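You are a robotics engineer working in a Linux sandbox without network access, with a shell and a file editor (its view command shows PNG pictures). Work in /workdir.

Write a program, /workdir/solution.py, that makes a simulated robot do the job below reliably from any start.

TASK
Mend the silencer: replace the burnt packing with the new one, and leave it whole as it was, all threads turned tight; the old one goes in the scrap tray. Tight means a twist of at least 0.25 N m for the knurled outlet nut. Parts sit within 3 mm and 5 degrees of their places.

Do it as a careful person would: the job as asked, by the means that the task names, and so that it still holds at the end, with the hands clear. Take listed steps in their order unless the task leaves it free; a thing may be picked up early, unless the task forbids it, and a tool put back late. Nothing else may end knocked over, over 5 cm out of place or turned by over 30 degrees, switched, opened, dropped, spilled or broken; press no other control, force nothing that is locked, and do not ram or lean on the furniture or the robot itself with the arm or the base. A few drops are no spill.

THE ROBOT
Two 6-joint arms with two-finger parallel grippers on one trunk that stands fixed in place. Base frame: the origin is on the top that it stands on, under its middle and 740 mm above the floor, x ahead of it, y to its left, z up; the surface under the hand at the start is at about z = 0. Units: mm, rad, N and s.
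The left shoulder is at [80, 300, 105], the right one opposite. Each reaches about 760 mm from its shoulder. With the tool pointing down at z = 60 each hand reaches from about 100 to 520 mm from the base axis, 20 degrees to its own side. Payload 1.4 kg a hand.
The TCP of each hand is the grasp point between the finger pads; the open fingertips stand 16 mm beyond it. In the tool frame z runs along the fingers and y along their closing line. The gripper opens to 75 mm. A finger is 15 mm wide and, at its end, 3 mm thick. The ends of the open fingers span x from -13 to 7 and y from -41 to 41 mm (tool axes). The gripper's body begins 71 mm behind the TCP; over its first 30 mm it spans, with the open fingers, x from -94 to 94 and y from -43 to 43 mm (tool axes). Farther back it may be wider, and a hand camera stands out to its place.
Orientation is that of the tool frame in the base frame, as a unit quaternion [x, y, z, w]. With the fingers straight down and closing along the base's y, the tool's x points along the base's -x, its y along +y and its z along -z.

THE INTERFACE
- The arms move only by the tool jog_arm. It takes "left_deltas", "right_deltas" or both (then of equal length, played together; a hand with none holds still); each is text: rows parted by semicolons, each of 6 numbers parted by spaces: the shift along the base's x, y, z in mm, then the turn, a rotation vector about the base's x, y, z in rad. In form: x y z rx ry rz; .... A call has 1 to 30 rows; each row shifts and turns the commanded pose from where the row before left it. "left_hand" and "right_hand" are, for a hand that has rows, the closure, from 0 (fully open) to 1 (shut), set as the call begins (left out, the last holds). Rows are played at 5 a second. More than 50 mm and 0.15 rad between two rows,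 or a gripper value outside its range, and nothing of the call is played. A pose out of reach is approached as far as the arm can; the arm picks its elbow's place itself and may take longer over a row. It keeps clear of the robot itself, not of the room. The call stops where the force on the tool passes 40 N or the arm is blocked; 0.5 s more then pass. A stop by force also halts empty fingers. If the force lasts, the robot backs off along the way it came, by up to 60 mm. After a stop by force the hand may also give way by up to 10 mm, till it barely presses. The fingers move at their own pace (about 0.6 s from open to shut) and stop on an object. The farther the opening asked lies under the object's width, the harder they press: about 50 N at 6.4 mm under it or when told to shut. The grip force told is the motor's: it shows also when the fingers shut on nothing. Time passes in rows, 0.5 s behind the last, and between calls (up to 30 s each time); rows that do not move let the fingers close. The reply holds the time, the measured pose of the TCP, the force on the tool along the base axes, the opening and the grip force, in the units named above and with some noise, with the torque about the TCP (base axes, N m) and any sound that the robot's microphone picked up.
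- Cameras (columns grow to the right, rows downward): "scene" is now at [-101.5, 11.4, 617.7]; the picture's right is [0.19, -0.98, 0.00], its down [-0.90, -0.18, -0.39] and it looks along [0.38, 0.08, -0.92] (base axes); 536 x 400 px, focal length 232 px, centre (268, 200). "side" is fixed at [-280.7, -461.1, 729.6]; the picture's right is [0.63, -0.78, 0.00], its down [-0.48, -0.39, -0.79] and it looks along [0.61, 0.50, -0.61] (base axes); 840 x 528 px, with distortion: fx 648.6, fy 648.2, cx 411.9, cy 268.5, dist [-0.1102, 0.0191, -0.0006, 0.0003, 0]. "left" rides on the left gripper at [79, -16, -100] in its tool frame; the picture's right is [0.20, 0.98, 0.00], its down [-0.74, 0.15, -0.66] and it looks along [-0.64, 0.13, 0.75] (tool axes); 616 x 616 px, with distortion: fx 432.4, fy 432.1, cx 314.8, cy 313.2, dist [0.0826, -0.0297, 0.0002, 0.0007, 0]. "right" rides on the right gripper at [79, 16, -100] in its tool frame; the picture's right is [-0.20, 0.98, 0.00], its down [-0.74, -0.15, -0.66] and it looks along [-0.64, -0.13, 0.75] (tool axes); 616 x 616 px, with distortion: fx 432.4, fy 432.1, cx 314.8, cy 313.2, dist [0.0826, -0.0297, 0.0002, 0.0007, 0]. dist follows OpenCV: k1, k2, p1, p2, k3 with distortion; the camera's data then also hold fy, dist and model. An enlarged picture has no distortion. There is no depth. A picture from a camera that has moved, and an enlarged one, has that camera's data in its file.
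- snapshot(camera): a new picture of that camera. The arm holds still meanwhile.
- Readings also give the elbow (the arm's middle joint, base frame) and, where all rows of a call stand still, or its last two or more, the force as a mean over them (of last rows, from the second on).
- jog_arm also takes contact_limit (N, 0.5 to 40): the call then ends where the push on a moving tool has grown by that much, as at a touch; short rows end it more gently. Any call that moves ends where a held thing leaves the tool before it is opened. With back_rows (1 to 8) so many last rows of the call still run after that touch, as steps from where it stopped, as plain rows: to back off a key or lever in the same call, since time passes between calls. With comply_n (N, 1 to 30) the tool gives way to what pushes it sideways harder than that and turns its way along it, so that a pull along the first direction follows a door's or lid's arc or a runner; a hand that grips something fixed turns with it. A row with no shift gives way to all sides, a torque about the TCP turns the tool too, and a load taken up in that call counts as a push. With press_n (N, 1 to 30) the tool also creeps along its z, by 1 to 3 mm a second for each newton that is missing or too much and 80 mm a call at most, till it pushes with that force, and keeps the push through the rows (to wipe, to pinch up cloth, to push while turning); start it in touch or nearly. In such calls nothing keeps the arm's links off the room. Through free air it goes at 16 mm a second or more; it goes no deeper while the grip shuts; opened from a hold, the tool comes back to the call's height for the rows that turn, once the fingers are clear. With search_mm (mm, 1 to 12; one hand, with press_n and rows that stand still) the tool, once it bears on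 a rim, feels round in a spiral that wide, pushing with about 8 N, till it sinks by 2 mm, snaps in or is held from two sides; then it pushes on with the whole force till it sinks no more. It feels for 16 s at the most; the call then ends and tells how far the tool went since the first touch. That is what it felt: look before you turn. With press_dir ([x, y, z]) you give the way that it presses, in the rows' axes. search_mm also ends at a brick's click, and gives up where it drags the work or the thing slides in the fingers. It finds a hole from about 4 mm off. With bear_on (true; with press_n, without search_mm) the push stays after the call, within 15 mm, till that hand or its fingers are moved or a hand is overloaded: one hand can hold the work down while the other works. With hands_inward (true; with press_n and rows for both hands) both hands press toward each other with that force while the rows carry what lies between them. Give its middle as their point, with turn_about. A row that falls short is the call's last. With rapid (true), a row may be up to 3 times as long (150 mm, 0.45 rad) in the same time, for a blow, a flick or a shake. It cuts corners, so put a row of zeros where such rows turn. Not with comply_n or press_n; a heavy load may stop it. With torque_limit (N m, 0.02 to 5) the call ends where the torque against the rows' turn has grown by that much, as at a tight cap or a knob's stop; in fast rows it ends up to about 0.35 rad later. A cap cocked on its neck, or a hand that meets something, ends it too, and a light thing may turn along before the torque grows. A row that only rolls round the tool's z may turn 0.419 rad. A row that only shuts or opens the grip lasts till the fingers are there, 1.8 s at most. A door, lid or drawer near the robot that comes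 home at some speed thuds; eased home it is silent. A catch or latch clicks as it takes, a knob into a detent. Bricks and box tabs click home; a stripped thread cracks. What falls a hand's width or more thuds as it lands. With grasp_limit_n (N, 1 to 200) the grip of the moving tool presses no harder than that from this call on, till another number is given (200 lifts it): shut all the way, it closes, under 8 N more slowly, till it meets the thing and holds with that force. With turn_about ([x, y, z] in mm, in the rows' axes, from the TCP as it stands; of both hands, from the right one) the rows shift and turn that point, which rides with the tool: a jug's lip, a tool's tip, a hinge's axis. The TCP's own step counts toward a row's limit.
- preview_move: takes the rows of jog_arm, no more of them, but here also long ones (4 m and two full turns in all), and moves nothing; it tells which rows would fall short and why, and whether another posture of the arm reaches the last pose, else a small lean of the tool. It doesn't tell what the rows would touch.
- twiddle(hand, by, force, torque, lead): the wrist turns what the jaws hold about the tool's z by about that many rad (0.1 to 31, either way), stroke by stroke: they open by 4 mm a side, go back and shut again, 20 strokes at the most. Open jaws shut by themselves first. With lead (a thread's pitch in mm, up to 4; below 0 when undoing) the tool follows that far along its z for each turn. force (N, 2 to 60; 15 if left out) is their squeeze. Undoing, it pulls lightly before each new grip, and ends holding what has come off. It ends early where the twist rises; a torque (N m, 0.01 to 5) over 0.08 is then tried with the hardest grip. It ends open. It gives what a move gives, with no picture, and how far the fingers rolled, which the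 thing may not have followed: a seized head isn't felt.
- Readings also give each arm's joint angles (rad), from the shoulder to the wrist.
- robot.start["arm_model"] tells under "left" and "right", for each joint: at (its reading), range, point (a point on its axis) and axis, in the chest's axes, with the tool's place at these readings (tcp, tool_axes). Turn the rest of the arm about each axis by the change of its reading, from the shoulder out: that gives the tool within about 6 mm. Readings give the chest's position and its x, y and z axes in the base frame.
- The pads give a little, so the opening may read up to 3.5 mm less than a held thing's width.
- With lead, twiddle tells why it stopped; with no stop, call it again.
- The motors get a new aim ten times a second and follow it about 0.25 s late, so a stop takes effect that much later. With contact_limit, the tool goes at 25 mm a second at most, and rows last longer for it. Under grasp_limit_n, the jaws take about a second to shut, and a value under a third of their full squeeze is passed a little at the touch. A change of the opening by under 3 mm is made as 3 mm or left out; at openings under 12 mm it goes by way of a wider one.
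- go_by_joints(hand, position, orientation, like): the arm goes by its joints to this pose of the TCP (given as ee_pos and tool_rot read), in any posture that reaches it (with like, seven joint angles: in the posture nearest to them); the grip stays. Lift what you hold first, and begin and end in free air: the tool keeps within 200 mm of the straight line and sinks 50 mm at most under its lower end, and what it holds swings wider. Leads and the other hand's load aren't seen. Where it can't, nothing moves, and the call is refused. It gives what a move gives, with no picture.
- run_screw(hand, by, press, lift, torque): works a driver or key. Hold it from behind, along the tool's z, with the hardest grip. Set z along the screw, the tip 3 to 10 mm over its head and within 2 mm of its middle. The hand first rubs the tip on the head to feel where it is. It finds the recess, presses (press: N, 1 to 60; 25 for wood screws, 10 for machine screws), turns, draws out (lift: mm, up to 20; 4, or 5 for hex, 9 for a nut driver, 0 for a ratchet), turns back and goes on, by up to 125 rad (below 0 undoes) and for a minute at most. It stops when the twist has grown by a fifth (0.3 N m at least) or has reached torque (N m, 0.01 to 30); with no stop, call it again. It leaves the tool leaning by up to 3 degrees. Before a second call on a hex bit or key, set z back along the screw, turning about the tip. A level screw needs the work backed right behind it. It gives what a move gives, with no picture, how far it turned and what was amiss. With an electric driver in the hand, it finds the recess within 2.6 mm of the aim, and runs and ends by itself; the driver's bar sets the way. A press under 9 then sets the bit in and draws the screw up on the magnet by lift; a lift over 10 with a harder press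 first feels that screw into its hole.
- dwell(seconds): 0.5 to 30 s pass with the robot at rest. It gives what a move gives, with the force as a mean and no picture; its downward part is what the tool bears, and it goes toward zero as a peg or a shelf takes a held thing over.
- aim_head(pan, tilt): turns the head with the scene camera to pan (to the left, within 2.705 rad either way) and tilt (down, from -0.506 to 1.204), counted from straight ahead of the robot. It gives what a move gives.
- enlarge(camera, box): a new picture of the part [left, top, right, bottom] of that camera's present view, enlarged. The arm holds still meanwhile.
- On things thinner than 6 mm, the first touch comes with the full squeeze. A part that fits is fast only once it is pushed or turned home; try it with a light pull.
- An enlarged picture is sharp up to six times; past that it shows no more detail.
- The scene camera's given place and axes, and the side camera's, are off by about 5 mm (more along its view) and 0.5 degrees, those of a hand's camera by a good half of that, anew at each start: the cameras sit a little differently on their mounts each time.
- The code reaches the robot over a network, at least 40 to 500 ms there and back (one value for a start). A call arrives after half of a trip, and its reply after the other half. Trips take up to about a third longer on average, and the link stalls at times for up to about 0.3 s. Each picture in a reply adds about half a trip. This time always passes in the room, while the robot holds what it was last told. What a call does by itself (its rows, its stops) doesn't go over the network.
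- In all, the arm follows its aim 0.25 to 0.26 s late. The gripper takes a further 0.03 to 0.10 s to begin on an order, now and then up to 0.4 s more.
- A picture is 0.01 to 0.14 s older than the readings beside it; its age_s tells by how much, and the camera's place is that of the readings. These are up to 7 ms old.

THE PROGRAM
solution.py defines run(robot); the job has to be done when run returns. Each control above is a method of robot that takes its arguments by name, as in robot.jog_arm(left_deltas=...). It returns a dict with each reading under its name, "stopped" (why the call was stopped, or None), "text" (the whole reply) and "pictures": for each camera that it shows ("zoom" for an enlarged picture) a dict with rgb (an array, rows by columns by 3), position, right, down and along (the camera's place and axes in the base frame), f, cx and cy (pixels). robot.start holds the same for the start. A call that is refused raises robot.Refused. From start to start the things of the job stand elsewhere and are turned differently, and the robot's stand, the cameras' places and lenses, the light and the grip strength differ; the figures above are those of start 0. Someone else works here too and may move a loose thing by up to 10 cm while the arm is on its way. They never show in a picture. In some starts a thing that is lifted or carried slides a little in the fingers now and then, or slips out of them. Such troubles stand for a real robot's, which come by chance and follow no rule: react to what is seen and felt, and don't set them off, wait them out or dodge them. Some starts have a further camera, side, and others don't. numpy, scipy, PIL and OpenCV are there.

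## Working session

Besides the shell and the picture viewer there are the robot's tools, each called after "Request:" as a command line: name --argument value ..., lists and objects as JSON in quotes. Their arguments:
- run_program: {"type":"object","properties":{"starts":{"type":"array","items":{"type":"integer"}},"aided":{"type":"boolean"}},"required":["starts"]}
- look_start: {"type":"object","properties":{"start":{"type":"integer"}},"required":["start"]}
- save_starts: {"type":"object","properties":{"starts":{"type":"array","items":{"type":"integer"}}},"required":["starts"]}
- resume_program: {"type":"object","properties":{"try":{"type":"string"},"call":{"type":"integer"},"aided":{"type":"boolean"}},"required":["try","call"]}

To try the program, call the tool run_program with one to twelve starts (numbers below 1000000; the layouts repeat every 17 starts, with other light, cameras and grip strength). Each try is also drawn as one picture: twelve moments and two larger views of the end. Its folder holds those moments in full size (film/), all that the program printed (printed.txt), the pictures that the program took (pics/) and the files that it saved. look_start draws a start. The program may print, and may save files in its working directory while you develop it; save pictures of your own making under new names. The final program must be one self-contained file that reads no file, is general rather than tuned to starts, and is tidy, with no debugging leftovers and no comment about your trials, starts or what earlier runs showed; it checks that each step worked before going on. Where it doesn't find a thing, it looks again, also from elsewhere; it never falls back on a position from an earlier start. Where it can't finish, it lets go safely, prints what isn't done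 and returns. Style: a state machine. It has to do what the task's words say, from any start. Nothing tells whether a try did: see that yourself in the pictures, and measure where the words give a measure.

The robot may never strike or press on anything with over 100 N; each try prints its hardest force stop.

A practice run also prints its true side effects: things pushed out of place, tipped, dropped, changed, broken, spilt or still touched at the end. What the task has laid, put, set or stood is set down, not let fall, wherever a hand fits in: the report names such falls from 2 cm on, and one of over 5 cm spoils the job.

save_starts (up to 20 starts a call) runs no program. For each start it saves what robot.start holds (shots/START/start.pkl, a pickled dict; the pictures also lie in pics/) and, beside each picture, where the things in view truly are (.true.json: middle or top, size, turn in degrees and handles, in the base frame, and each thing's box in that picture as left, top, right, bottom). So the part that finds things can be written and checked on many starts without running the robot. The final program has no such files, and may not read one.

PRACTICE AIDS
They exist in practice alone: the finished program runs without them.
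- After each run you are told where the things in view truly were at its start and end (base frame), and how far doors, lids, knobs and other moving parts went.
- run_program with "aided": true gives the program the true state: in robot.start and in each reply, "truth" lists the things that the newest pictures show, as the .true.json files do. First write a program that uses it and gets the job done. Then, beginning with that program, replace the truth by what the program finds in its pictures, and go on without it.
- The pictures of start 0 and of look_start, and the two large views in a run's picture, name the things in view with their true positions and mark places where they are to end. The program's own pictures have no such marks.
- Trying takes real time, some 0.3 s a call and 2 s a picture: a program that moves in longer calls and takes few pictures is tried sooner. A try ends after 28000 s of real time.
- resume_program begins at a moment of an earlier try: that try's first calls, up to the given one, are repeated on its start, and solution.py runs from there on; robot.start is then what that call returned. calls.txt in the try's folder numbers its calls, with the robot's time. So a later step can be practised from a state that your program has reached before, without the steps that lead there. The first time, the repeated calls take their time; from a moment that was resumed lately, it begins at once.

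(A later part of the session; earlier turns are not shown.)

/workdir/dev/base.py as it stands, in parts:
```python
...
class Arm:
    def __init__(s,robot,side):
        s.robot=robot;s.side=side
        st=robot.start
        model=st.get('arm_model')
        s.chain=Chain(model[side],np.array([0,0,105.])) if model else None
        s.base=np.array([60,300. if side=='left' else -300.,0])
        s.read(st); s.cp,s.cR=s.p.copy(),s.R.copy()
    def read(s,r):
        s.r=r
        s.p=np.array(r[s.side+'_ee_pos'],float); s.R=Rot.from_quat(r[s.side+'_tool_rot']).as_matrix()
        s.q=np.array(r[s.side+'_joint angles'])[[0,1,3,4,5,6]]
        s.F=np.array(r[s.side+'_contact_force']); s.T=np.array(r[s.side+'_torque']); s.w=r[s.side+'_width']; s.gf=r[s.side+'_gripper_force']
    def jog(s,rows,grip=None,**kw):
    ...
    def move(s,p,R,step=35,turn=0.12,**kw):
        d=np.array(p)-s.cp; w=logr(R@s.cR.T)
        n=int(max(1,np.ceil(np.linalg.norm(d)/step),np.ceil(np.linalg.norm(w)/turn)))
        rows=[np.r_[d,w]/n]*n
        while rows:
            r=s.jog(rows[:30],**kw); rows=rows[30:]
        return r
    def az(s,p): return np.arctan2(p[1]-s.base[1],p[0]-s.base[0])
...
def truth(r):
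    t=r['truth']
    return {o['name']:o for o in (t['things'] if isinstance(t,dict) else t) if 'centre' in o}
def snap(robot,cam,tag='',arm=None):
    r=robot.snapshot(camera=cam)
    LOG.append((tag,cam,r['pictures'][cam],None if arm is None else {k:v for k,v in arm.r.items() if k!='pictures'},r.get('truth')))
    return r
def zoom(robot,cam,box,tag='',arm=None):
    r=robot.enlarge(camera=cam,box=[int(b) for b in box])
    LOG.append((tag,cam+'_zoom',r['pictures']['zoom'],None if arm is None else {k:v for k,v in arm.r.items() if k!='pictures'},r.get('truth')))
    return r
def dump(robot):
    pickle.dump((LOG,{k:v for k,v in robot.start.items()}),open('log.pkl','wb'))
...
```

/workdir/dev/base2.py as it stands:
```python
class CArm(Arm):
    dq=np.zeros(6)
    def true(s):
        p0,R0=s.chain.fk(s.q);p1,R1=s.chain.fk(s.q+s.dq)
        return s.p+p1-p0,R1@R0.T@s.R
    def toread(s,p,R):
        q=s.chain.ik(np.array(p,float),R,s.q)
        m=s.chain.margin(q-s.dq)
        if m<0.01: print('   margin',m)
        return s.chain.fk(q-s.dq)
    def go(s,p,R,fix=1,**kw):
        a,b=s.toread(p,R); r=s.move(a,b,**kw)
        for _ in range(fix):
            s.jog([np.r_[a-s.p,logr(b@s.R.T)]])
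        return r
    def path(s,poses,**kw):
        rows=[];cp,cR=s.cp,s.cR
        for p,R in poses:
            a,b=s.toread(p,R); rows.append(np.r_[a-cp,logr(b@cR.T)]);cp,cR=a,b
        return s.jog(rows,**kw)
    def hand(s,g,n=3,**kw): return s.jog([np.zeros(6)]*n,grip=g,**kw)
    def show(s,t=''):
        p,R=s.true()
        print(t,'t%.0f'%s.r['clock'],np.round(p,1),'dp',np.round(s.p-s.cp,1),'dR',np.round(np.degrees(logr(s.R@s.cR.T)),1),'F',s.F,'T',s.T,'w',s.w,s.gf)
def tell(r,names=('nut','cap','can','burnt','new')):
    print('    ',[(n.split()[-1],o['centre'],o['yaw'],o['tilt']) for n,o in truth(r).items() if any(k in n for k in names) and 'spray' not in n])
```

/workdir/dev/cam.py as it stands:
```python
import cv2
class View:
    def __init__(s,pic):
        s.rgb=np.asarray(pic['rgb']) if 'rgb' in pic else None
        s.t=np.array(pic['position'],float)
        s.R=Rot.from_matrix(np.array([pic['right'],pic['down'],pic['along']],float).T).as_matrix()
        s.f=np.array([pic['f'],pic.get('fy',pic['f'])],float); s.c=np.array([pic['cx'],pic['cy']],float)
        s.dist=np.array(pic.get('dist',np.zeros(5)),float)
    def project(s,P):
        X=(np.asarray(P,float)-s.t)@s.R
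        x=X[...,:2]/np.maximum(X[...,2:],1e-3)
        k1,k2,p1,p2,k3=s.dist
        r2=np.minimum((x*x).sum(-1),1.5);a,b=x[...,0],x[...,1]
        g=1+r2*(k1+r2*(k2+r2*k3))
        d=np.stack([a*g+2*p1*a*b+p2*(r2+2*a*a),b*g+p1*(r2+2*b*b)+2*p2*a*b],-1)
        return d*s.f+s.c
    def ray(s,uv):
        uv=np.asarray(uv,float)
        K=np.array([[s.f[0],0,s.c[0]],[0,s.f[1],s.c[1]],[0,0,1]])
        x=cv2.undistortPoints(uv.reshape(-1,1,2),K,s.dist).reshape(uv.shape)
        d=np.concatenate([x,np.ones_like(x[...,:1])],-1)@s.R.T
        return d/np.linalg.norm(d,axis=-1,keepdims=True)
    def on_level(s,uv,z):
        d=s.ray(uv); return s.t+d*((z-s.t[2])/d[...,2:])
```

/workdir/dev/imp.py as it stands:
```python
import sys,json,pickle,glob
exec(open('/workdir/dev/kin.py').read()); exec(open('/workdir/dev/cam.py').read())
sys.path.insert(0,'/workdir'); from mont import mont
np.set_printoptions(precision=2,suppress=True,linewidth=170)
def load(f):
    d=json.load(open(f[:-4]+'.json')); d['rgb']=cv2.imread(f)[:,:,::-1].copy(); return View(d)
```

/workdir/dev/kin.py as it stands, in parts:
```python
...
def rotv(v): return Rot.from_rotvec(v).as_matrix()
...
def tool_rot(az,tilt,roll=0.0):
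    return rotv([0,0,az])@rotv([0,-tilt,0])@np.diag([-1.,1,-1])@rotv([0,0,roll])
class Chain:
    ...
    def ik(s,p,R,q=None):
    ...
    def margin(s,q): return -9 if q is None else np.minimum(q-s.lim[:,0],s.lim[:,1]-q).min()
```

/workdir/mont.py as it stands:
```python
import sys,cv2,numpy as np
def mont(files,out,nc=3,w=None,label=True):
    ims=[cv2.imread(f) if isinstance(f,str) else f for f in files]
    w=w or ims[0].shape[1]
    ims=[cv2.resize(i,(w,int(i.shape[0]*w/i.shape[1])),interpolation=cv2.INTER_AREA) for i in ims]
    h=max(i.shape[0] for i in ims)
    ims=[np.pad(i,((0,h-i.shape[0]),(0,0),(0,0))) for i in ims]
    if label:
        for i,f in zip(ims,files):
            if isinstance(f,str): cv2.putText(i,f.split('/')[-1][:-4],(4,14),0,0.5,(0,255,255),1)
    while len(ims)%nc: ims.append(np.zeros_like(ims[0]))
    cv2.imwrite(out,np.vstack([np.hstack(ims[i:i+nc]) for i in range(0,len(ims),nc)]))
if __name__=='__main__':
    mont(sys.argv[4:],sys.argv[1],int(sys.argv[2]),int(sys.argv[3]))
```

Request:
run_program --starts '[2]' --aided true

```text
start 2: the program ran to its end; ended at 156 s after 71 calls; force stops 0; side effects: none; picture: runs/005_start2/film.png
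truly, at the start (base frame, mm): new packing middle [258.0, -215.0, 25.0], turned -13.0 degrees; silencer can middle [290.0, -50.0, 59.0], turned -90.0 degrees; silencer end cap middle [290.0, -50.0, 106.0], turned -90.0 degrees; knurled outlet nut middle [290.0, -50.0, 124.0], turned -90.0 degrees; scrap tray top [300.0, 210.0, 4.0], turned -90.0 degrees; scrap tray middle [300.0, 210.0, 18.0], turned -90.0 degrees; leaflet middle [612.0, 174.0, 133.0], turned -107.0 degrees; spray can middle [710.0, 550.0, 105.0], turned -114.0 degrees
truly, at the end (base frame, mm): new packing middle [258.0, -215.0, 25.0], turned -13.0 degrees; silencer can middle [290.0, -50.0, 59.0], turned -90.0 degrees; silencer end cap middle [290.0, -50.0, 106.0], turned -90.0 degrees; knurled outlet nut middle [290.0, -50.0, 130.0], turned -89.0 degrees; scrap tray top [300.0, 210.0, 4.0], turned -90.0 degrees; scrap tray middle [300.0, 210.0, 18.0], turned -90.0 degrees; leaflet middle [612.0, 174.0, 133.0], turned -107.0 degrees
 -50.  135.1] dp [-1.4 -0.   0.1] dR [ 0.3  0.4 -0.6] F [2.7 5.6 3.3] T [-0.31  0.13 -0.11] w 39.1 22.1
  pull t24 [288.  -50.5 135. ] dp [-2.  -0.5 -6.1] dR [-0.1  0.5 -0.5] F [-4.  -4.4 -5.7] T [ 0.29 -0.28 -0.08] w 39.1 22.1
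     [('nut', [290.0, -50.0, 125.0], 90.0, 0)]
   margin -2.8173890667274537
 t41 [289.  -50.6 135.6] dp [-1.  -0.6 -0.4] dR [ 0.1  0.2 -0.5] F [0.7 1.1 3.5] T [ 0.08 -0.21 -0.12] w 39.1 22.9
  pull t42 [288.6 -51.  136.4] dp [-1.4 -1.  -5.7] dR [-0.3  0.4 -0.5] F [-2.5 -2.8 -4.3] T [ 0.22 -0.28 -0.01] w 39.1 23.0
     [('nut', [290.0, -50.0, 126.0], -89.0, 0)]
   margin -2.8173891200371473
 t60 [288.1 -49.6 136.5] dp [-1.9  0.4 -0.5] dR [ 0.2  0.4 -0.6] F [3.2 5.5 3.8] T [-0.26  0.05 -0.05] w 39.1 22.5
  pull t61 [287.7 -50.3 136.8] dp [-2.3 -0.3 -6.3] dR [-0.2  0.7 -0.5] F [-2.6 -3.1 -6.4] T [ 0.24 -0.28  0.  ] w 39.1 22.7
     [('nut', [290.0, -50.0, 127.0], 91.0, 0)]
   margin -2.8173889826524516
 t78 [288.6 -50.5 137.4] dp [-1.4 -0.5 -0.7] dR [-0.4  0.3 -0.6] F [-3.4 -3.3 -0.2] T [ 0.03 -0.16 -0.06] w 39.1 22.2
  pull t80 [288.3 -50.9 137.9] dp [-1.7 -0.9 -6.2] dR [-0.7  0.5 -0.6] F [-2.8 -3.6 -6.6] T [ 0.17 -0.27 -0.02] w 39.1 23.1
     [('nut', [290.0, -50.0, 127.0], -89.0, 0)]
   margin -2.817389135081704
 t97 [288.5 -50.1 138.5] dp [-1.5 -0.1  0.5] dR [ 0.1  0.1 -0.5] F [1.8 4.8 3.8] T [-0.12  0.06 -0.1 ] w 39.1 22.6
  pull t98 [288.4 -50.8 138.7] dp [-1.6 -0.8 -5.4] dR [-0.4  0.4 -0.6] F [-2.1 -2.9 -3.3] T [ 0.22 -0.29 -0.01] w 39.1 22.6
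     [('nut', [290.0, -50.0, 128.0], 91.0, 0)]
   margin -2.817389104082704
 t115 [288.1 -49.6 138.7] dp [-1.9  0.4 -0.3] dR [ 0.1  0.3 -0.4] F [0.4 0.8 1.2] T [-0.1  -0.07 -0.03] w 39.1 22.8
  pull t116 [288.1 -50.3 139.1] dp [-1.9 -0.3 -6. ] dR [-0.3  0.5 -0.4] F [-2.6 -1.8 -5. ] T [ 0.28 -0.29  0.01] w 39.1 23.0
     [('nut', [290.0, -50.0, 129.0], -89.0, 0)]
   margin -2.8173890181548846
 t133 [288.7 -50.5 139.7] dp [-1.3 -0.5 -0.3] dR [-0.   0.1 -0.6] F [-2.  -1.4  0.4] T [-0.06 -0.09 -0.09] w 39.1 22.8
  pull t135 [288.4 -50.8 140.2] dp [-1.6 -0.8 -5.9] dR [-0.5  0.4 -0.4] F [-0.6 -1.5 -4.1] T [ 0.1  -0.15  0.  ] w 39.1 23.1
     [('nut', [290.0, -50.0, 130.0], 91.0, 0)]
   margin -2.817389059321355
 t152 [288.6 -49.9 141. ] dp [-1.4  0.1 -0.1] dR [-0.3  0.1 -0.9] F [1.6 3.  1.5] T [-0.12  0.02 -0.06] w 39.1 22.4
  pull t153 [288.9 -51.  141.2] dp [-1.1 -1.  -5.9] dR [-0.4  0.4 -0.7] F [ 1.9  3.4 -1.8] T [ 0.24 -0.35 -0.07] w 39.1 22.9
     [('nut', [290.0, -50.0, 130.0], -89.0, 0)]
```

```bash
cd /workdir; tail -4 runs/005_start2/calls.txt; sed -i "s/model=st.get('arm_model')/model=st.get('arm_model') or pickle.load(open('\/workdir\/shots\/2\/start.pkl','rb'))['arm_model']/" dev/base.py
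python3 - <<'E'
s=open('/workdir/dev/base2.py').read()
s=s.replace("q=s.chain.ik(np.array(p,float),R,s.q)\n","q=s.chain.ik(np.array(p,float),R,np.r_[s.q[:5],0]); q[5]=(q[5]+np.pi)%(2*np.pi)-np.pi\n")
open('/workdir/dev/base2.py','w').write(s)
E
cat > dev/e4.py <<'E'
def run(robot):
    print(list(robot.start))
    c=np.array([290,-50,0.])
    a=CArm(robot,'right'); a.dq=np.radians([-0.4,0,0.45,0.91,0.6,2.01]); az=a.az(c)
    b=CArm(robot,'left'); b.dq=np.radians([-0.7,1.21,0.28,2.83,0.67,-1.69])
    a.cp=a.p-[0,0,0]
    a.jog([[0,0,-1,0,0,0]]*2,grip=0.2);a.hand(0.2,2); a.show()
    z=140.
    for k in range(8):
        a.path([(c+[0,0,z],tool_rot(az,0,r)) for r in np.linspace(-1.57,1.57,24)],grip=0.2)
        a.hand(1.0,4,grasp_limit_n=25)
        a.path([(c+[0,0,z+(1.57-r)/6.28*1.5],tool_rot(az,0,r)) for r in np.linspace(1.57,-1.57,24)[1:]]); a.show()
        z+=.75
        a.jog([[0,0,4,0,0,0]]*2); a.show('  pull')
        r=snap(robot,'right','',a); tell(r,('nut',)); zoom(robot,'left',[240,240,390,390],'',b)
        nz=truth(r)['knurled outlet nut']['centre'][2]
        if a.true()[0][2]-z>4: break
        a.jog([[0,0,-4,0,0,0]]*2)
        a.hand(0.2,2)
        z=nz+10
    dump(robot)
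E
cat dev/kin.py dev/base.py dev/base2.py dev/e4.py > solution.py
```

```text
68 152.9 s snapshot
69 153.3 s enlarge
70 154.6 s jog_arm
71 156.0 s jog_arm
```

Request:
resume_program --try "005_start2" --call 71 --aided true

```text
start 2: the program ran to its end; ended at 174 s after 8 calls; force stops 0; side effects: silencer nut is still touched; picture: runs/006_start2/film.png
truly, at the start (base frame, mm): new packing middle [258.0, -215.0, 25.0], turned -13.0 degrees; silencer can middle [290.0, -50.0, 59.0], turned -90.0 degrees; silencer end cap middle [290.0, -50.0, 106.0], turned -90.0 degrees; knurled outlet nut middle [290.0, -50.0, 124.0], turned -90.0 degrees; scrap tray top [300.0, 210.0, 4.0], turned -90.0 degrees; scrap tray middle [300.0, 210.0, 18.0], turned -90.0 degrees; leaflet middle [612.0, 174.0, 133.0], turned -107.0 degrees; spray can middle [710.0, 550.0, 105.0], turned -114.0 degrees
truly, at the end (base frame, mm): new packing middle [258.0, -215.0, 25.0], turned -13.0 degrees; silencer can middle [290.0, -50.0, 59.0], turned -90.0 degrees; silencer end cap middle [290.0, -50.0, 106.0], turned -90.0 degrees; knurled outlet nut middle [292.0, -49.0, 138.0], turned 91.0 degrees; scrap tray top [300.0, 210.0, 4.0], turned -90.0 degrees; scrap tray middle [300.0, 210.0, 18.0], turned -90.0 degrees; leaflet middle [612.0, 174.0, 133.0], turned -107.0 degrees
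['stopped', 'text', 'clock', 'left_ee_pos', 'left_tool_rot', 'left_contact_force', 'left_mean force', 'left_torque', 'left_width', 'left_gripper_force', 'left_joint angles', 'left_elbow', 'right_ee_pos', 'right_tool_rot', 'right_contact_force', 'right_mean force', 'right_torque', 'right_width', 'right_gripper_force', 'right_joint angles', 'right_elbow', "right joints allow a turn about the tool's z of", 'chest position', 'chest axes', 'head pan, tilt', 'truth', 'pictures', 'arm_model']
 t158 [288.8 -50.9 139. ] dp [ 0.2 -0.2  1.2] dR [-0.  -0.   0.3] F [-0.6 -0.7  1.1] T [ 0.    0.02 -0.06] w 60.1 0.0
 t172 [288.7 -49.9 141.8] dp [-1.3  0.1  1.1] dR [0.1 0.7 0. ] F [-2. -2.  0.] T [-0.03 -0.04 -0.1 ] w 39.1 21.5
  pull t173 [289.7 -49.4 149.1] dp [-0.3  0.6  0.4] dR [0.4 0.4 0.5] F [-1.8 -1.2 -2.3] T [ 0.03 -0.01 -0.07] w 39.1 21.8
     [('nut', [292.0, -49.0, 138.0], 91.0, 2)]
```

```bash
cd /workdir; ls runs/006_start2/pics/*.png | tr '\n' ' '; tail -3 runs/006_start2/calls.txt; python3 mont.py view/a.png 3 560 $(ls runs/005_start2/pics/*zoom.png | tail -1) $(ls runs/006_start2/pics/*.png| sort | tail -2)
```

```text
runs/006_start2/pics/099_right.png runs/006_start2/pics/100_zoom.png 77 173.2 s jog_arm
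78 173.5 s snapshot
79 173.9 s enlarge
```

View /workdir/view/a.png

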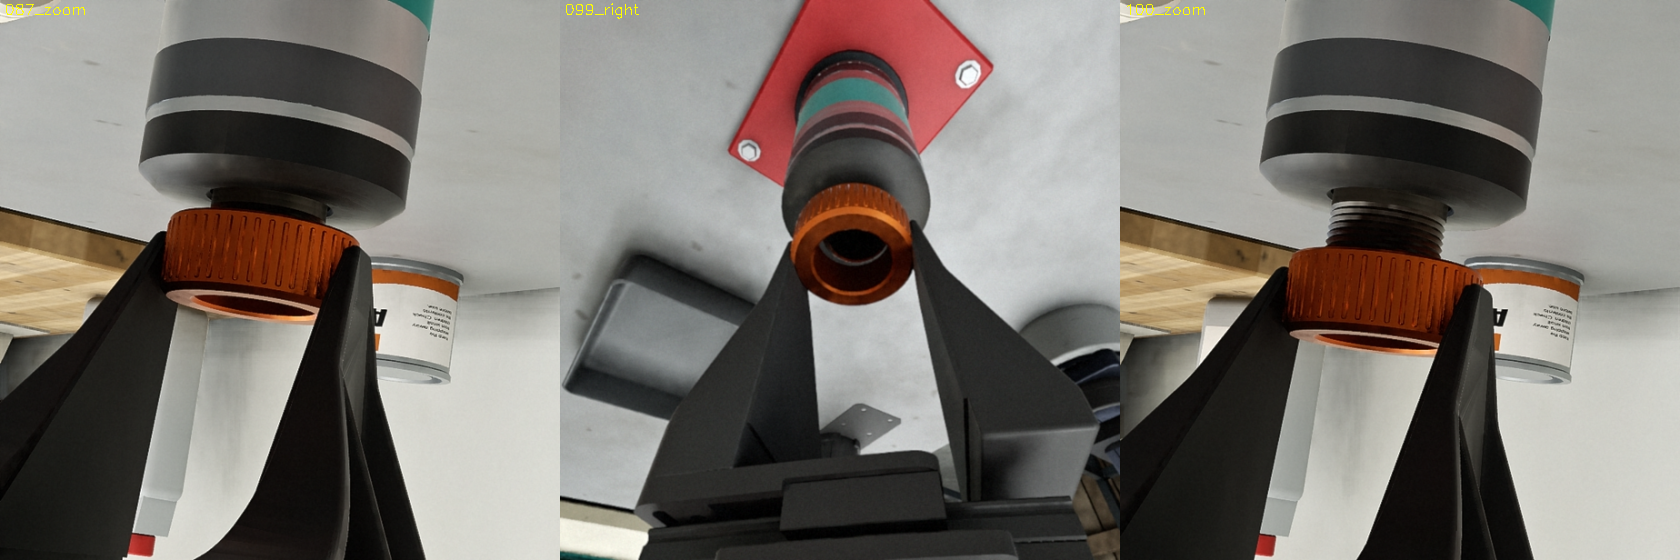

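```bash
cd /workdir; cat > dev/e5.py <<'E'
def zoomat(robot,arm,P,size):
    v=View(robot.snapshot(camera=arm.side)['pictures'][arm.side]) if not hasattr(arm,'v') else arm.v
    arm.v=v; u=v.project(np.array(P)-[7,10,-8]*np.array(arm.side=='left')); h=size/2*v.f[0]/np.linalg.norm(P-v.t)
    return zoom(robot,arm.side,np.clip([u[0]-h,u[1]-h,u[0]+h,u[1]+h],0,615),'',arm)
def run(robot):
    c=np.array([290,-50,0.])
    a=CArm(robot,'right'); a.dq=np.radians([-0.4,0,0.45,0.91,0.6,2.01]); az=a.az(c)
    b=CArm(robot,'left'); b.dq=np.radians([-0.7,1.21,0.28,2.83,0.67,-1.69])
    a.go(c+[0,0,160],tool_rot(az,0,-1.57),fix=0)
    n=np.array([380,-220,0.])
    a.go(n+[0,0,150],tool_rot(a.az(n),0,-1.57),fix=0)
    zoomat(robot,b,c+[0,0,115],80)
    a.go(n+[0,0,30],tool_rot(a.az(n),0,-1.57),fix=0)
    a.go(n+[0,0,15],tool_rot(a.az(n),0,-1.57),fix=0); a.show('nut down')
    a.hand(0.0); tell(snap(robot,'right','',a))
    a.go(n+[0,0,140],tool_rot(a.az(n),0,-1.0),fix=0)
    R=tool_rot(az,np.radians(45))
    a.go(c+[0,0,70]-R[:,2]*110,R,fix=0); snap(robot,'right','',a)
    a.go(c+[0,0,70],R); a.show('at can'); snap(robot,'right','',a)
    a.hand(1.0,5,grasp_limit_n=30); a.show(); snap(robot,'right','',a); snap(robot,'left','',b)
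    for z in (74,78,82,90,100,130,170,205):
        a.go(c+[0,0,z],R,fix=0); a.show()
        if z in (90,130,205): tell(snap(robot,'right','',a))
    snap(robot,'left','',b)
    zoomat(robot,b,c+[0,0,30],100); zoomat(robot,b,c+[0,0,115],100); zoomat(robot,b,c+[0,0,190],130)
    dump(robot)
E
cat dev/kin.py dev/cam.py dev/base.py dev/base2.py dev/e5.py > solution.py
```

```text
(no output)
```

Request:
resume_program --try "006_start2" --call 79 --aided true

```text
start 2: the program ran to its end; ended at 204 s after 32 calls; force stops 0; side effects: silencer can is still touched; picture: runs/007_start2/film.png
truly, at the start (base frame, mm): new packing middle [258.0, -215.0, 25.0], turned -13.0 degrees; silencer can middle [290.0, -50.0, 59.0], turned -90.0 degrees; silencer end cap middle [290.0, -50.0, 106.0], turned -90.0 degrees; knurled outlet nut middle [290.0, -50.0, 124.0], turned -90.0 degrees; scrap tray top [300.0, 210.0, 4.0], turned -90.0 degrees; scrap tray middle [300.0, 210.0, 18.0], turned -90.0 degrees; leaflet middle [612.0, 174.0, 133.0], turned -107.0 degrees; spray can middle [710.0, 550.0, 105.0], turned -114.0 degrees
truly, at the end (base frame, mm): new packing middle [258.0, -215.0, 25.0], turned -13.0 degrees; silencer can middle [287.0, -55.0, 190.0], turned -90.0 degrees; silencer end cap middle [288.0, -54.0, 237.0], turned -90.0 degrees; knurled outlet nut middle [387.0, -219.0, 9.0], turned 57.0 degrees; burnt packing middle [290.0, -51.0, 59.0], turned -88.0 degrees; scrap tray top [300.0, 210.0, 4.0], turned -90.0 degrees; scrap tray middle [300.0, 210.0, 18.0], turned -90.0 degrees; leaflet middle [612.0, 174.0, 133.0], turned -107.0 degrees
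nut down t180 [ 381.5 -218.7   18.4] dp [1.4 1.3 3.5] dR [-0.5 -0.5  0.1] F [2.9 1.  2.7] T [0.03 0.02 0.03] w 39.1 21.9
     [('packing', [258.0, -215.0, 25.0], -13.0, 90), ('can', [290.0, -50.0, 59.0], -90.0, 0), ('cap', [290.0, -50.0, 106.0], -90.0, 0), ('nut', [387.0, -219.0, 9.0], 57.0, 0)]
at can t190 [289.9 -50.2  68.2] dp [ 1.5 -0.1  0.6] dR [-1.   0.2 -0.2] F [0.8 0.  0.4] T [-0.02  0.06 -0.01] w 75.0 0.0
 t192 [289.4 -50.9  67.2] dp [ 1.  -0.8 -0.4] dR [-0.9  0.5 -0. ] F [0.7 0.8 0.5] T [-0.09 -0.01 -0.03] w 57.4 30.3
 t194 [288.3 -50.5  69.9] dp [-1.7 -0.5 -4.2] dR [-0.8  0.8  0.2] F [-1.  -2.  -4.4] T [ 0.14 -0.05  0.04] w 57.4 30.4
 t195 [289.2 -50.9  72.5] dp [-0.7 -0.8 -5.6] dR [-1.   1.1  0.1] F [ 0.5 -0.2 -2. ] T [ 0.09 -0.06 -0.01] w 57.4 30.1
 t196 [288.9 -51.6  76.1] dp [-1.  -1.5 -6. ] dR [-1.1  1.2  0.1] F [-0.6 -0.7 -4.4] T [ 0.11 -0.03 -0.05] w 57.4 30.4
 t197 [288.8 -51.8  83.6] dp [-1.1 -1.8 -6.6] dR [-1.3  1.3  0.1] F [ 0.   0.6 -3.5] T [ 0.03 -0.03  0.  ] w 57.4 30.5
     [('packing', [258.0, -215.0, 25.0], -13.0, 90), ('can', [289.0, -52.0, 75.0], -90.0, 1), ('cap', [290.0, -51.0, 122.0], -90.0, 1), ('packing', [290.0, -51.0, 59.0], -89.0, 0)]
 t199 [288.4 -51.8  93.7] dp [-1.5 -1.7 -6.4] dR [-1.2  1.   0.1] F [ 1.   1.1 -3.3] T [ 0.03 -0.02  0.03] w 57.4 30.1
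 t200 [289.3 -51.9 123.1] dp [-0.5 -1.8 -7. ] dR [-1.2  1.1  0.3] F [-0.5 -0.6 -4.5] T [ 0.12 -0.09  0.02] w 57.4 30.4
     [('packing', [258.0, -215.0, 25.0], -13.0, 90), ('can', [289.0, -52.0, 115.0], -90.0, 1), ('cap', [290.0, -51.0, 162.0], -90.0, 1), ('packing', [290.0, -51.0, 59.0], -88.0, 0)]
 t201 [288.  -54.2 158.9] dp [ -1.8  -4.1 -11.3] dR [-2.3  1.9  0.1] F [-2.4 -2.5 -5.7] T [ 0.09 -0.06 -0.03] w 57.4 29.7
 t202 [287.9 -54.4 198.3] dp [-2.  -4.3 -6.9] dR [-1.7  1.3  0.1] F [-1.8 -1.7 -4.2] T [ 0.08 -0.08  0.03] w 57.4 29.9
     [('packing', [258.0, -215.0, 25.0], -13.0, 90), ('can', [287.0, -55.0, 190.0], -90.0, 1), ('cap', [288.0, -54.0, 237.0], -90.0, 1), ('packing', [290.0, -51.0, 59.0], -88.0, 0)]
```

```bash
cd /workdir; ls runs/007_start2/pics/*.png | xargs -n1 basename | tr '\n' ' '; tail -1 runs/007_start2/calls.txt; python3 -c "
exec(open('dev/imp.py').read())
L,st=pickle.load(open('runs/007_start2/log.pkl','rb'))
ims=[l[2]['rgb'][::-1,::-1,::-1].copy() for l in L]
mont([ims[i] for i in (0,3,4,7,8,9,10,11,12)],'view/a.png',3,560)
print([o for o in L[9][4] if 'burnt' in o['name']])
"
```

```text
102_zoom.png 105_left.png 106_zoom.png 110_right.png 114_right.png 117_right.png 119_right.png 120_left.png 126_right.png 129_right.png 132_right.png 133_left.png 134_zoom.png 135_zoom.png 136_zoom.png 111 204.0 s enlarge
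[{'name': 'burnt packing', 'centre': [290.0, -51.0, 59.0], 'size': [51.0, 51.0, 70.0], 'yaw': -88.0, 'tilt': 0, 'foot_top_z': [24.0, 94.0]}]
```

View /workdir/view/a.png

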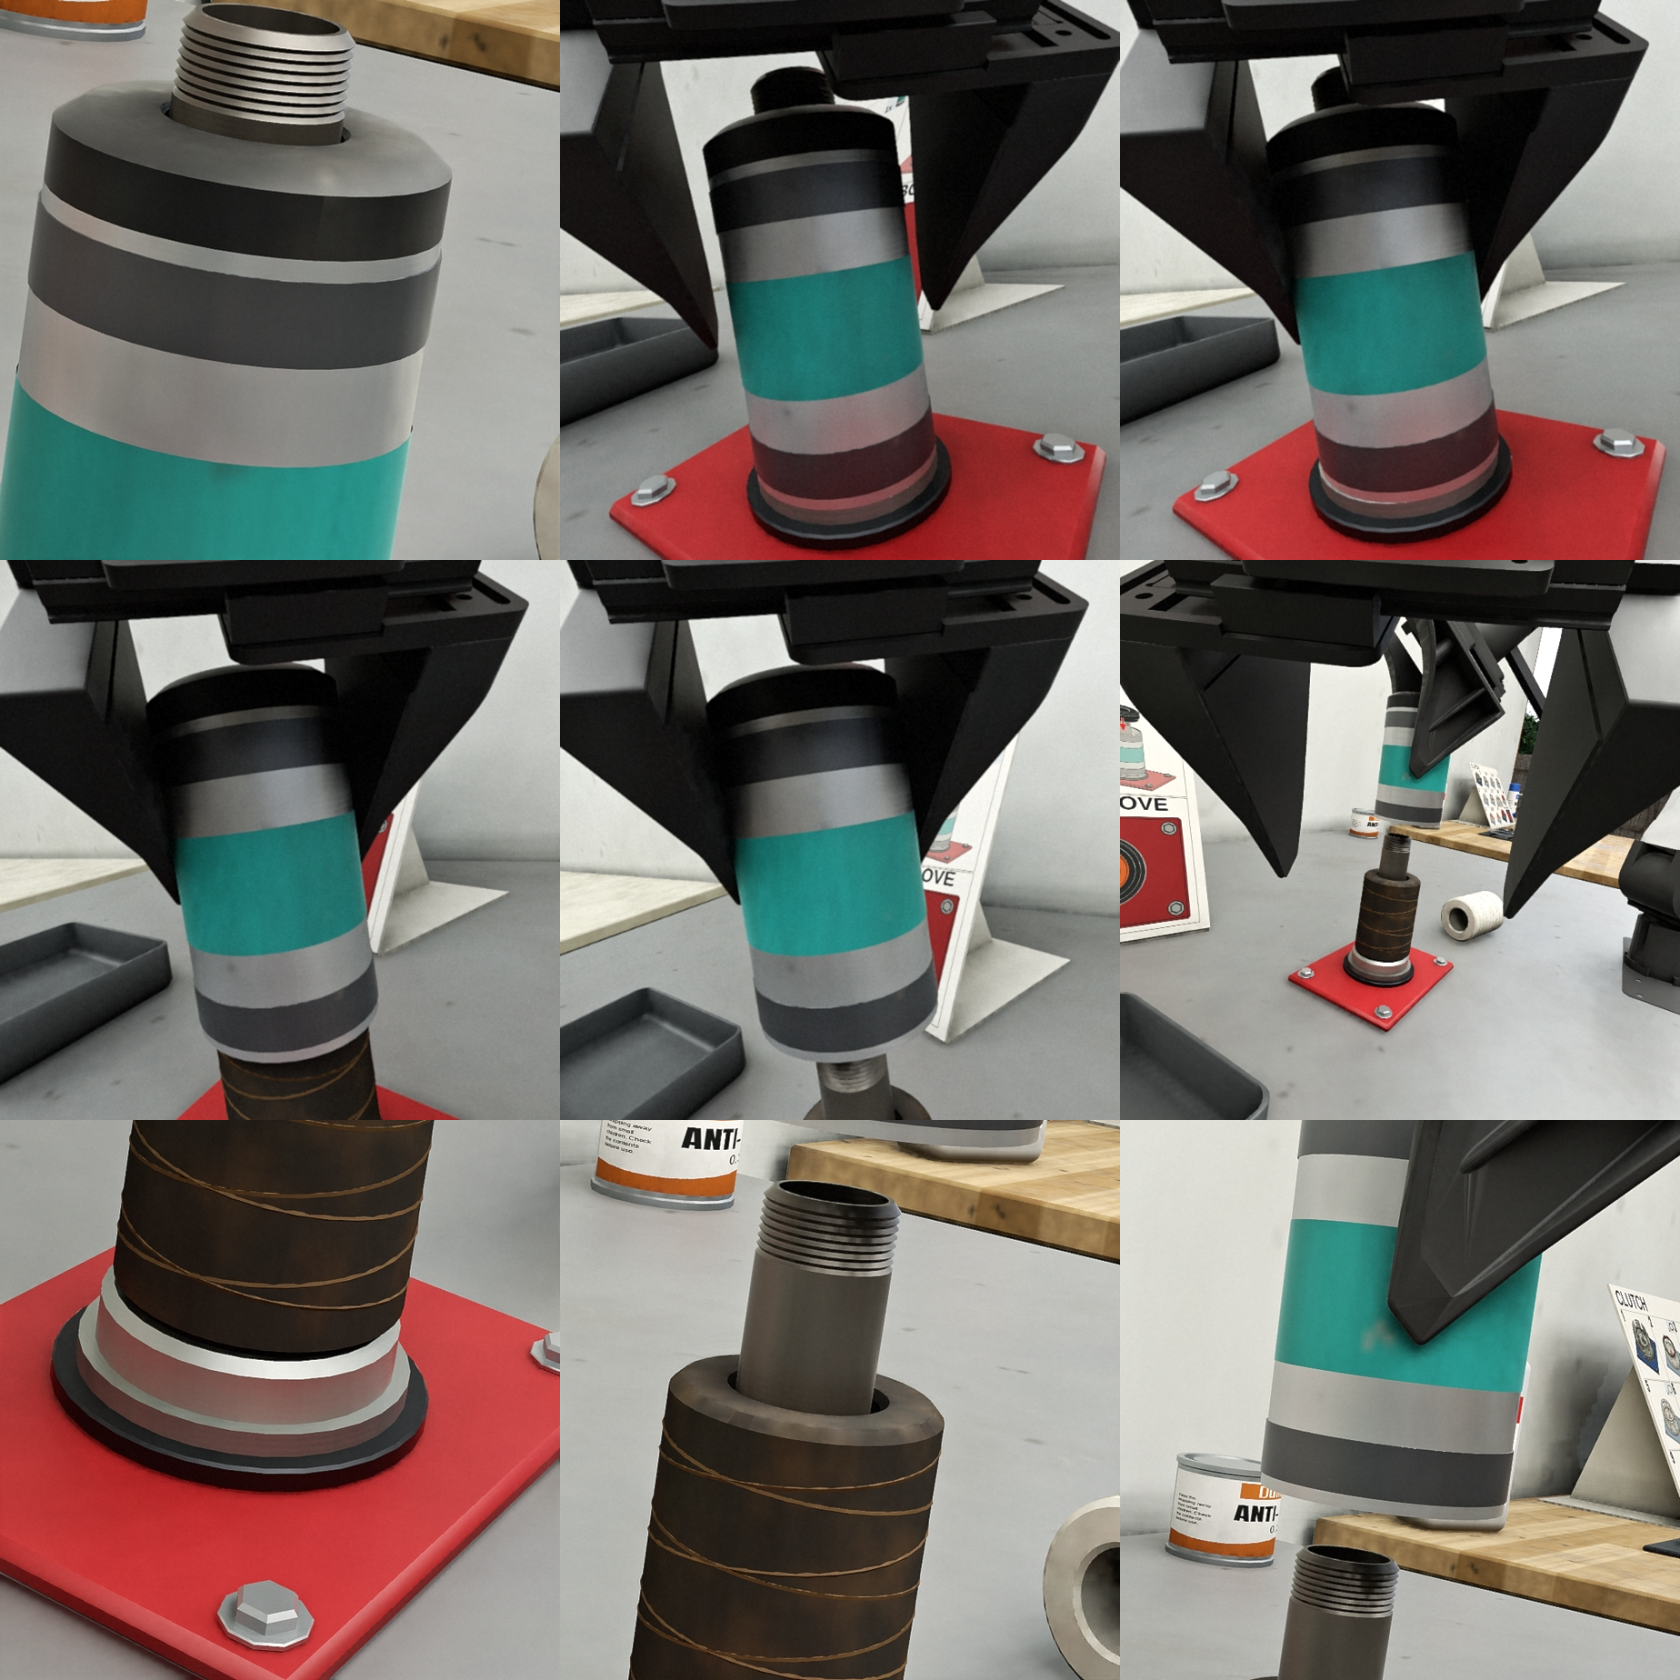

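```bash
cd /workdir; cat > dev/e6.py <<'E'
def run(robot):
    T=truth(robot.start); c=np.array(T['silencer can']['centre']); c[2]=0
    A={s:CArm(robot,s) for s in ('right','left')}
    def home(a):
        sg=1 if a.side=='left' else -1
        a.move(a.base+rotv([0,0,sg*0.9])@[220,0,230.],tool_rot(sg*0.9,0.35))
    robot.aim_head(pan=0.0,tilt=1.0)
    for a in A.values():
        a.move(a.base+[250,0,160],tool_rot(0,0.1)); home(a)
        for g in (0.0,0.45,0.0):
            a.hand(g); snap(robot,a.side,'finger',a)
    snap(robot,'scene','scene')
    rng=np.random.default_rng(1)
    for a in A.values():
        az=a.az(c); n=0
        a.move(a.base+rotv([0,0,az])@[200,0,230.],tool_rot(az,0.35))
        for yaw in (0,0.3,0.7,1.1,1.5,1.7,1.2,0.6,0,-0.4,-0.8,-1.2,-1.6,-1.7,-1.0,-0.4,0.0):
            for k in range(60):
                tilt=rng.uniform(-0.6,0.5) if abs(yaw)>1.05 else rng.uniform(0.1,0.8)
                R=rotv([0,0,az+yaw])@rotv([rng.uniform(-.25,.25),0,0])@tool_rot(0,tilt)
                along=R@np.array([-0.64-0.74*-0.15,0,0.75+0.66*0.15]);along/=np.linalg.norm(along)
                p=c+[0,0,40]-along*rng.uniform(240,330)-R@[79,0,-100]
                if p[2]<172 or p[0]>c[0]+20: continue
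                if a.chain.margin(a.chain.ik(p,R))>0.05: break
            else: continue
            a.go(p,R,fix=0); snap(robot,a.side,'v',a); n+=1
        print(a.side,n)
        a.move(a.base+rotv([0,0,az])@[200,0,230.],tool_rot(az,0.35)); home(a)
    r=robot.preview_move(right_deltas='100 100 0 0 0 0; 0 200 0 0 0 0; -250 100 0 0 0 0');print(r['text'],list(r))
    r=robot.preview_move(right_deltas='10 10 0 0 0 0');print(r['text'],list(r))
    dump(robot)
E
cat dev/kin.py dev/cam.py dev/base.py dev/base2.py dev/e6.py > solution.py
```

```text
(no output)
```

Request:
run_program --starts '[0,7,8,10]' --aided true

```text
start 0: the program ran to its end; ended at 76 s after 90 calls; force stops 0; side effects: none; picture: runs/008_start0/film.png
truly, at the start (base frame, mm): new packing middle [254.0, -203.0, 25.0], turned -119.0 degrees; silencer can middle [240.0, 0.0, 59.0], turned -90.0 degrees; silencer end cap middle [240.0, 0.0, 106.0], turned -90.0 degrees; knurled outlet nut middle [240.0, 0.0, 124.0], turned -90.0 degrees; scrap tray top [250.0, 260.0, 4.0], turned -90.0 degrees; leaflet middle [506.0, 165.0, 133.0], turned -99.0 degrees; scrap tray middle [250.0, 260.0, 18.0], turned -90.0 degrees; anti-seize tin middle [660.0, -580.0, 35.0], turned -67.0 degrees; spray can middle [660.0, 600.0, 105.0], turned -114.0 degrees
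truly, at the end (base frame, mm): new packing middle [254.0, -203.0, 25.0], turned -119.0 degrees; silencer can middle [240.0, 0.0, 59.0], turned -90.0 degrees; silencer end cap middle [240.0, 0.0, 106.0], turned -90.0 degrees; knurled outlet nut middle [240.0, 0.0, 124.0], turned -90.0 degrees; scrap tray top [250.0, 260.0, 4.0], turned -90.0 degrees
out of reach, approached as far as the arm can: row 1 (row 1: the arm would meet the robot's body; short by 20.0 mm and 0.105 rad)"]
right 16
   ! ['right hand out of reach, approached as far as the arm can: row 1 (row 1: joint 4 at its end (1 is at the shoulder); short by 32.0 mm and 0.105 rad)']
   ! ["right hand out of reach, approached as far as the arm can: row 1 (row 1: the arm would meet the robot's body; short by 19.0 mm and 0.105 rad)"]
   ! ['left hand out of reach, approached as far as the arm can: row 5 (row 5: joint 4 at its end (1 is at the shoulder); short by 11.0 mm and 0.052 rad)']
   ! ['left hand out of reach, approached as far as the arm can: row 5 (row 5: joint 4 at its end (1 is at the shoulder); short by 6.0 mm and 0.105 rad)']
   ! ['left hand out of reach, approached as far as the arm can: row 1 (row 1: joint 4 at its end (1 is at the shoulder); short by 8.0 mm and 0.035 rad)']
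   ! ['left hand out of reach, approached as far as the arm can: row 1 (row 1: joint 4 at its end (1 is at the shoulder); short by 14.0 mm and 0.105 rad)']
   ! ['left hand out of reach, approached as far as the arm can: row 1 (row 1: joint 4 at its end (1 is at the shoulder); short by 13.0 mm and 0.087 rad)']
   ! ['left hand out of reach, approached as far as the arm can: row 1 (row 1: joint 4 at its end (1 is at the shoulder); short by 11.0 mm and 0.087 rad)']
   ! ['left hand out of reach, approached as far as the arm can: row 2 (row 2: joint 6 at its end (1 is at the shoulder); short by 18.0 mm and 0.122 rad)']
   ! ['left hand out of reach, approached as far as the arm can: row 1 (row 1: joint 6 at its end (1 is at the shoulder); short by 7.0 mm and 0.105 rad)']
   ! ['left hand out of reach, approached as far as the arm can: row 1 (row 1: joint 6 at its end (1 is at the shoulder); short by 5.0 mm and 0.07 rad)']
   ! ['left hand out of reach, approached as far as the arm can: row 1 (row 1: joint 6 at its end (1 is at the shoulder); short by 22.0 mm and 0.105 rad)']
left 16
   ! ['left hand out of reach, approached as far as the arm can: row 14 (row 14: joint 4 at its end (1 is at the shoulder); short by 6.0 mm and 0.035 rad)']
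right hand would fall short: row 3 (row 3: joint 4, 6 at its end (1 is at the shoulder); short by 271.0 mm and 0.0 rad; no clear posture reaches the last pose from here) ['stopped', 'text', 'right hand would fall short', 'truth', 'pictures']
every row is in reach ['stopped', 'text', 'every row is in reach', 'truth', 'pictures']

start 7: the program ran to its end; ended at 79 s after 84 calls; force stops 0; side effects: none; picture: runs/008_start7/film.png
truly, at the start (base frame, mm): new packing middle [323.0, -244.0, 25.0], turned 19.0 degrees; silencer can middle [290.0, -100.0, 59.0], turned -90.0 degrees; silencer end cap middle [290.0, -100.0, 106.0], turned -90.0 degrees; knurled outlet nut middle [290.0, -100.0, 124.0], turned -90.0 degrees; scrap tray top [300.0, 160.0, 4.0], turned -90.0 degrees; scrap tray middle [300.0, 160.0, 18.0], turned -90.0 degrees; leaflet middle [568.0, 97.0, 133.0], turned -109.0 degrees; spray can middle [710.0, 500.0, 105.0], turned -114.0 degrees
truly, at the end (base frame, mm): new packing middle [323.0, -244.0, 25.0], turned 19.0 degrees; silencer can middle [290.0, -100.0, 59.0], turned -90.0 degrees; silencer end cap middle [290.0, -100.0, 106.0], turned -90.0 degrees; knurled outlet nut middle [290.0, -100.0, 124.0], turned -90.0 degrees; scrap tray top [300.0, 160.0, 4.0], turned -90.0 degrees
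right 16
   ! ['left hand out of reach, approached as far as the arm can: row 5 (row 5: joint 4 at its end (1 is at the shoulder); short by 18.0 mm and 0.087 rad)']
   ! ['left hand out of reach, approached as far as the arm can: row 1 (row 1: joint 4 at its end (1 is at the shoulder); short by 10.0 mm and 0.105 rad)']
   ! ['left hand out of reach, approached as far as the arm can: row 1 (row 1: joint 4 at its end (1 is at the shoulder); short by 11.0 mm and 0.087 rad)']
   ! ['left hand out of reach, approached as far as the arm can: row 1 (row 1: joint 4 at its end (1 is at the shoulder); short by 9.0 mm and 0.087 rad)']
   ! ['left hand out of reach, approached as far as the arm can: row 3 (row 3: joint 4 at its end (1 is at the shoulder); short by 6.0 mm and 0.087 rad)']
   ! ['left hand out of reach, approached as far as the arm can: row 4 (row 4: joint 6 at its end (1 is at the shoulder); short by 5.0 mm and 0.087 rad)']
left 13
   ! ['left hand out of reach, approached as far as the arm can: row 2 (row 2: joint 4 at its end (1 is at the shoulder); short by 21.0 mm and 0.035 rad)']
right hand would fall short: row 2, 3 (row 2: joint 4 at its end (1 is at the shoulder); short by 140.0 mm and 0.0 rad; no clear posture reaches the last pose from here) ['stopped', 'text', 'right hand would fall short', 'truth', 'pictures']
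every row is in reach ['stopped', 'text', 'every row is in reach', 'truth', 'pictures']

start 8: the program ran to its end; ended at 83 s after 92 calls; force stops 0; side effects: none; picture: runs/008_start8/film.png
truly, at the start (base frame, mm): new packing middle [251.0, -120.0, 25.0], turned 8.0 degrees; silencer can middle [290.0, 50.0, 59.0], turned -90.0 degrees; silencer end cap middle [290.0, 50.0, 106.0], turned -90.0 degrees; knurled outlet nut middle [290.0, 50.0, 124.0], turned -90.0 degrees; scrap tray top [300.0, 310.0, 4.0], turned -90.0 degrees; scrap tray middle [300.0, 310.0, 18.0], turned -90.0 degrees; leaflet middle [575.0, 235.0, 133.0], turned -104.0 degrees; anti-seize tin middle [710.0, -530.0, 35.0], turned -67.0 degrees
truly, at the end (base frame, mm): new packing middle [251.0, -120.0, 25.0], turned 8.0 degrees; silencer can middle [290.0, 50.0, 59.0], turned -90.0 degrees; silencer end cap middle [290.0, 50.0, 106.0], turned -90.0 degrees; knurled outlet nut middle [290.0, 50.0, 124.0], turned -90.0 degrees; scrap tray top [300.0, 310.0, 4.0], turned -90.0 degrees
the arm can: row 6 (row 6: joint 4 at its end (1 is at the shoulder); short by 20.0 mm and 0.105 rad)', 'stops so far: 1']
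   ! ['stops so far: 1']
   ! ['left hand out of reach, approached as far as the arm can: row 4 (row 4: joint 4 at its end (1 is at the shoulder); short by 16.0 mm and 0.087 rad)', 'stops so far: 1']
   ! ['left hand out of reach, approached as far as the arm can: row 1 (row 1: joint 4 at its end (1 is at the shoulder); short by 4.0 mm and 0.052 rad)', 'stops so far: 1']
   ! ['left hand out of reach, approached as far as the arm can: row 1 (row 1: joint 4 at its end (1 is at the shoulder); short by 8.0 mm and 0.087 rad)', 'stops so far: 1']
   ! ['left hand out of reach, approached as far as the arm can: row 1 (row 1: joint 4 at its end (1 is at the shoulder); short by 9.0 mm and 0.087 rad)', 'stops so far: 1']
   ! ['left hand out of reach, approached as far as the arm can: row 1 (row 1: joint 4 at its end (1 is at the shoulder); short by 10.0 mm and 0.07 rad)', 'stops so far: 1']
   ! ['stops so far: 1']
   ! ['stops so far: 1']
   ! ['stops so far: 1']
   ! ['left hand out of reach, approached as far as the arm can: row 1 (row 1: joint 6 at its end (1 is at the shoulder); short by 4.0 mm and 0.035 rad)', 'stops so far: 1']
   ! ['left hand out of reach, approached as far as the arm can: row 1 (row 1: joint 6 at its end (1 is at the shoulder); short by 6.0 mm and 0.087 rad)', 'stops so far: 1']
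   ! ['stops so far: 1']
   ! ['left hand out of reach, approached as far as the arm can: row 2 (row 2: joint 6 at its end (1 is at the shoulder); short by 3.0 mm and 0.052 rad)', 'stops so far: 1']
   ! ['left hand out of reach, approached as far as the arm can: row 1 (row 1: joint 6 at its end (1 is at the shoulder); short by 22.0 mm and 0.105 rad)', 'stops so far: 1']
   ! ['stops so far: 1']
   ! ['stops so far: 1']
   ! ["left hand out of reach, approached as far as the arm can: row 5 (row 5: the arm would meet the robot's body; short by 10.0 mm and 0.052 rad)", 'stops so far: 1']
left 17
   ! ['stops so far: 1']
   ! ['stops so far: 1']
right hand would fall short: row 3 (row 3: joint 4 at its end (1 is at the shoulder); short by 102.0 mm and 0.0 rad; no clear posture reaches the last pose from here; it does with the tool turned by [-0.157, -0.175, 0.14] rad about the base axes) ['stopped', 'text', 'right hand would fall short', 'truth', 'pictures']
every row is in reach ['stopped', 'text', 'every row is in reach', 'truth', 'pictures']

start 10: the program ran to its end; ended at 82 s after 92 calls; force stops 0; side effects: none; picture: runs/008_start10/film.png
truly, at the start (base frame, mm): new packing middle [215.0, 27.0, 25.0], turned -2.0 degrees; silencer can middle [290.0, 0.0, 59.0], turned -90.0 degrees; silencer end cap middle [290.0, 0.0, 106.0], turned -90.0 degrees; knurled outlet nut middle [290.0, 0.0, 124.0], turned -90.0 degrees; scrap tray top [300.0, 260.0, 4.0], turned -90.0 degrees; scrap tray middle [300.0, 260.0, 18.0], turned -90.0 degrees; leaflet middle [592.0, 109.0, 133.0], turned -78.0 degrees; anti-seize tin middle [710.0, -580.0, 35.0], turned -67.0 degrees; spray can middle [710.0, 600.0, 105.0], turned -114.0 degrees
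truly, at the end (base frame, mm): new packing middle [215.0, 27.0, 25.0], turned -2.0 degrees; silencer can middle [290.0, 0.0, 59.0], turned -90.0 degrees; silencer end cap middle [290.0, 0.0, 106.0], turned -90.0 degrees; knurled outlet nut middle [290.0, 0.0, 124.0], turned -90.0 degrees; scrap tray top [300.0, 260.0, 4.0], turned -90.0 degrees
t hand out of reach, approached as far as the arm can: row 5 (row 5: the arm would meet the robot's body; short by 5.0 mm and 0.035 rad)"]
   ! ["right hand out of reach, approached as far as the arm can: row 1 (row 1: the arm would meet the robot's body; short by 13.0 mm and 0.087 rad)"]
   ! ["right hand out of reach, approached as far as the arm can: row 2 (row 2: the arm would meet the robot's body; short by 2.0 mm and 0.052 rad)"]
right 16
   ! ["right hand out of reach, approached as far as the arm can: row 1 (row 1: the arm can't take that pose from this posture; short by 28.0 mm and 0.087 rad)"]
   ! ["right hand out of reach, approached as far as the arm can: row 1 (row 1: the arm can't take that pose from this posture; short by 20.0 mm and 0.105 rad)"]
   ! ['left hand out of reach, approached as far as the arm can: row 5 (row 5: joint 4 at its end (1 is at the shoulder); short by 8.0 mm and 0.035 rad)']
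   ! ['left hand out of reach, approached as far as the arm can: row 2 (row 2: joint 4 at its end (1 is at the shoulder); short by 10.0 mm and 0.105 rad)']
   ! ['left hand out of reach, approached as far as the arm can: row 1 (row 1: joint 4 at its end (1 is at the shoulder); short by 9.0 mm and 0.087 rad)']
   ! ['left hand out of reach, approached as far as the arm can: row 1 (row 1: joint 4 at its end (1 is at the shoulder); short by 7.0 mm and 0.07 rad)']
   ! ['left hand out of reach, approached as far as the arm can: row 1 (row 1: joint 4 at its end (1 is at the shoulder); short by 9.0 mm and 0.07 rad)']
   ! ["left hand out of reach, approached as far as the arm can: row 3 (row 3: the arm would meet the robot's body; short by 12.0 mm and 0.105 rad)"]
   ! ['left hand out of reach, approached as far as the arm can: row 3 (row 3: joint 6 at its end (1 is at the shoulder); short by 4.0 mm and 0.087 rad)']
   ! ['left hand out of reach, approached as far as the arm can: row 1 (row 1: joint 6 at its end (1 is at the shoulder); short by 5.0 mm and 0.052 rad)']
left 17
   ! ['left hand out of reach, approached as far as the arm can: row 16 (row 16: joint 4 at its end (1 is at the shoulder); short by 11.0 mm and 0.052 rad)']
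right hand would fall short: row 3 (row 3: joint 4 at its end (1 is at the shoulder); short by 203.0 mm and 0.0 rad; no clear posture reaches the last pose from here) ['stopped', 'text', 'right hand would fall short', 'truth', 'pictures']
every row is in reach ['stopped', 'text', 'every row is in reach', 'truth', 'pictures']
```

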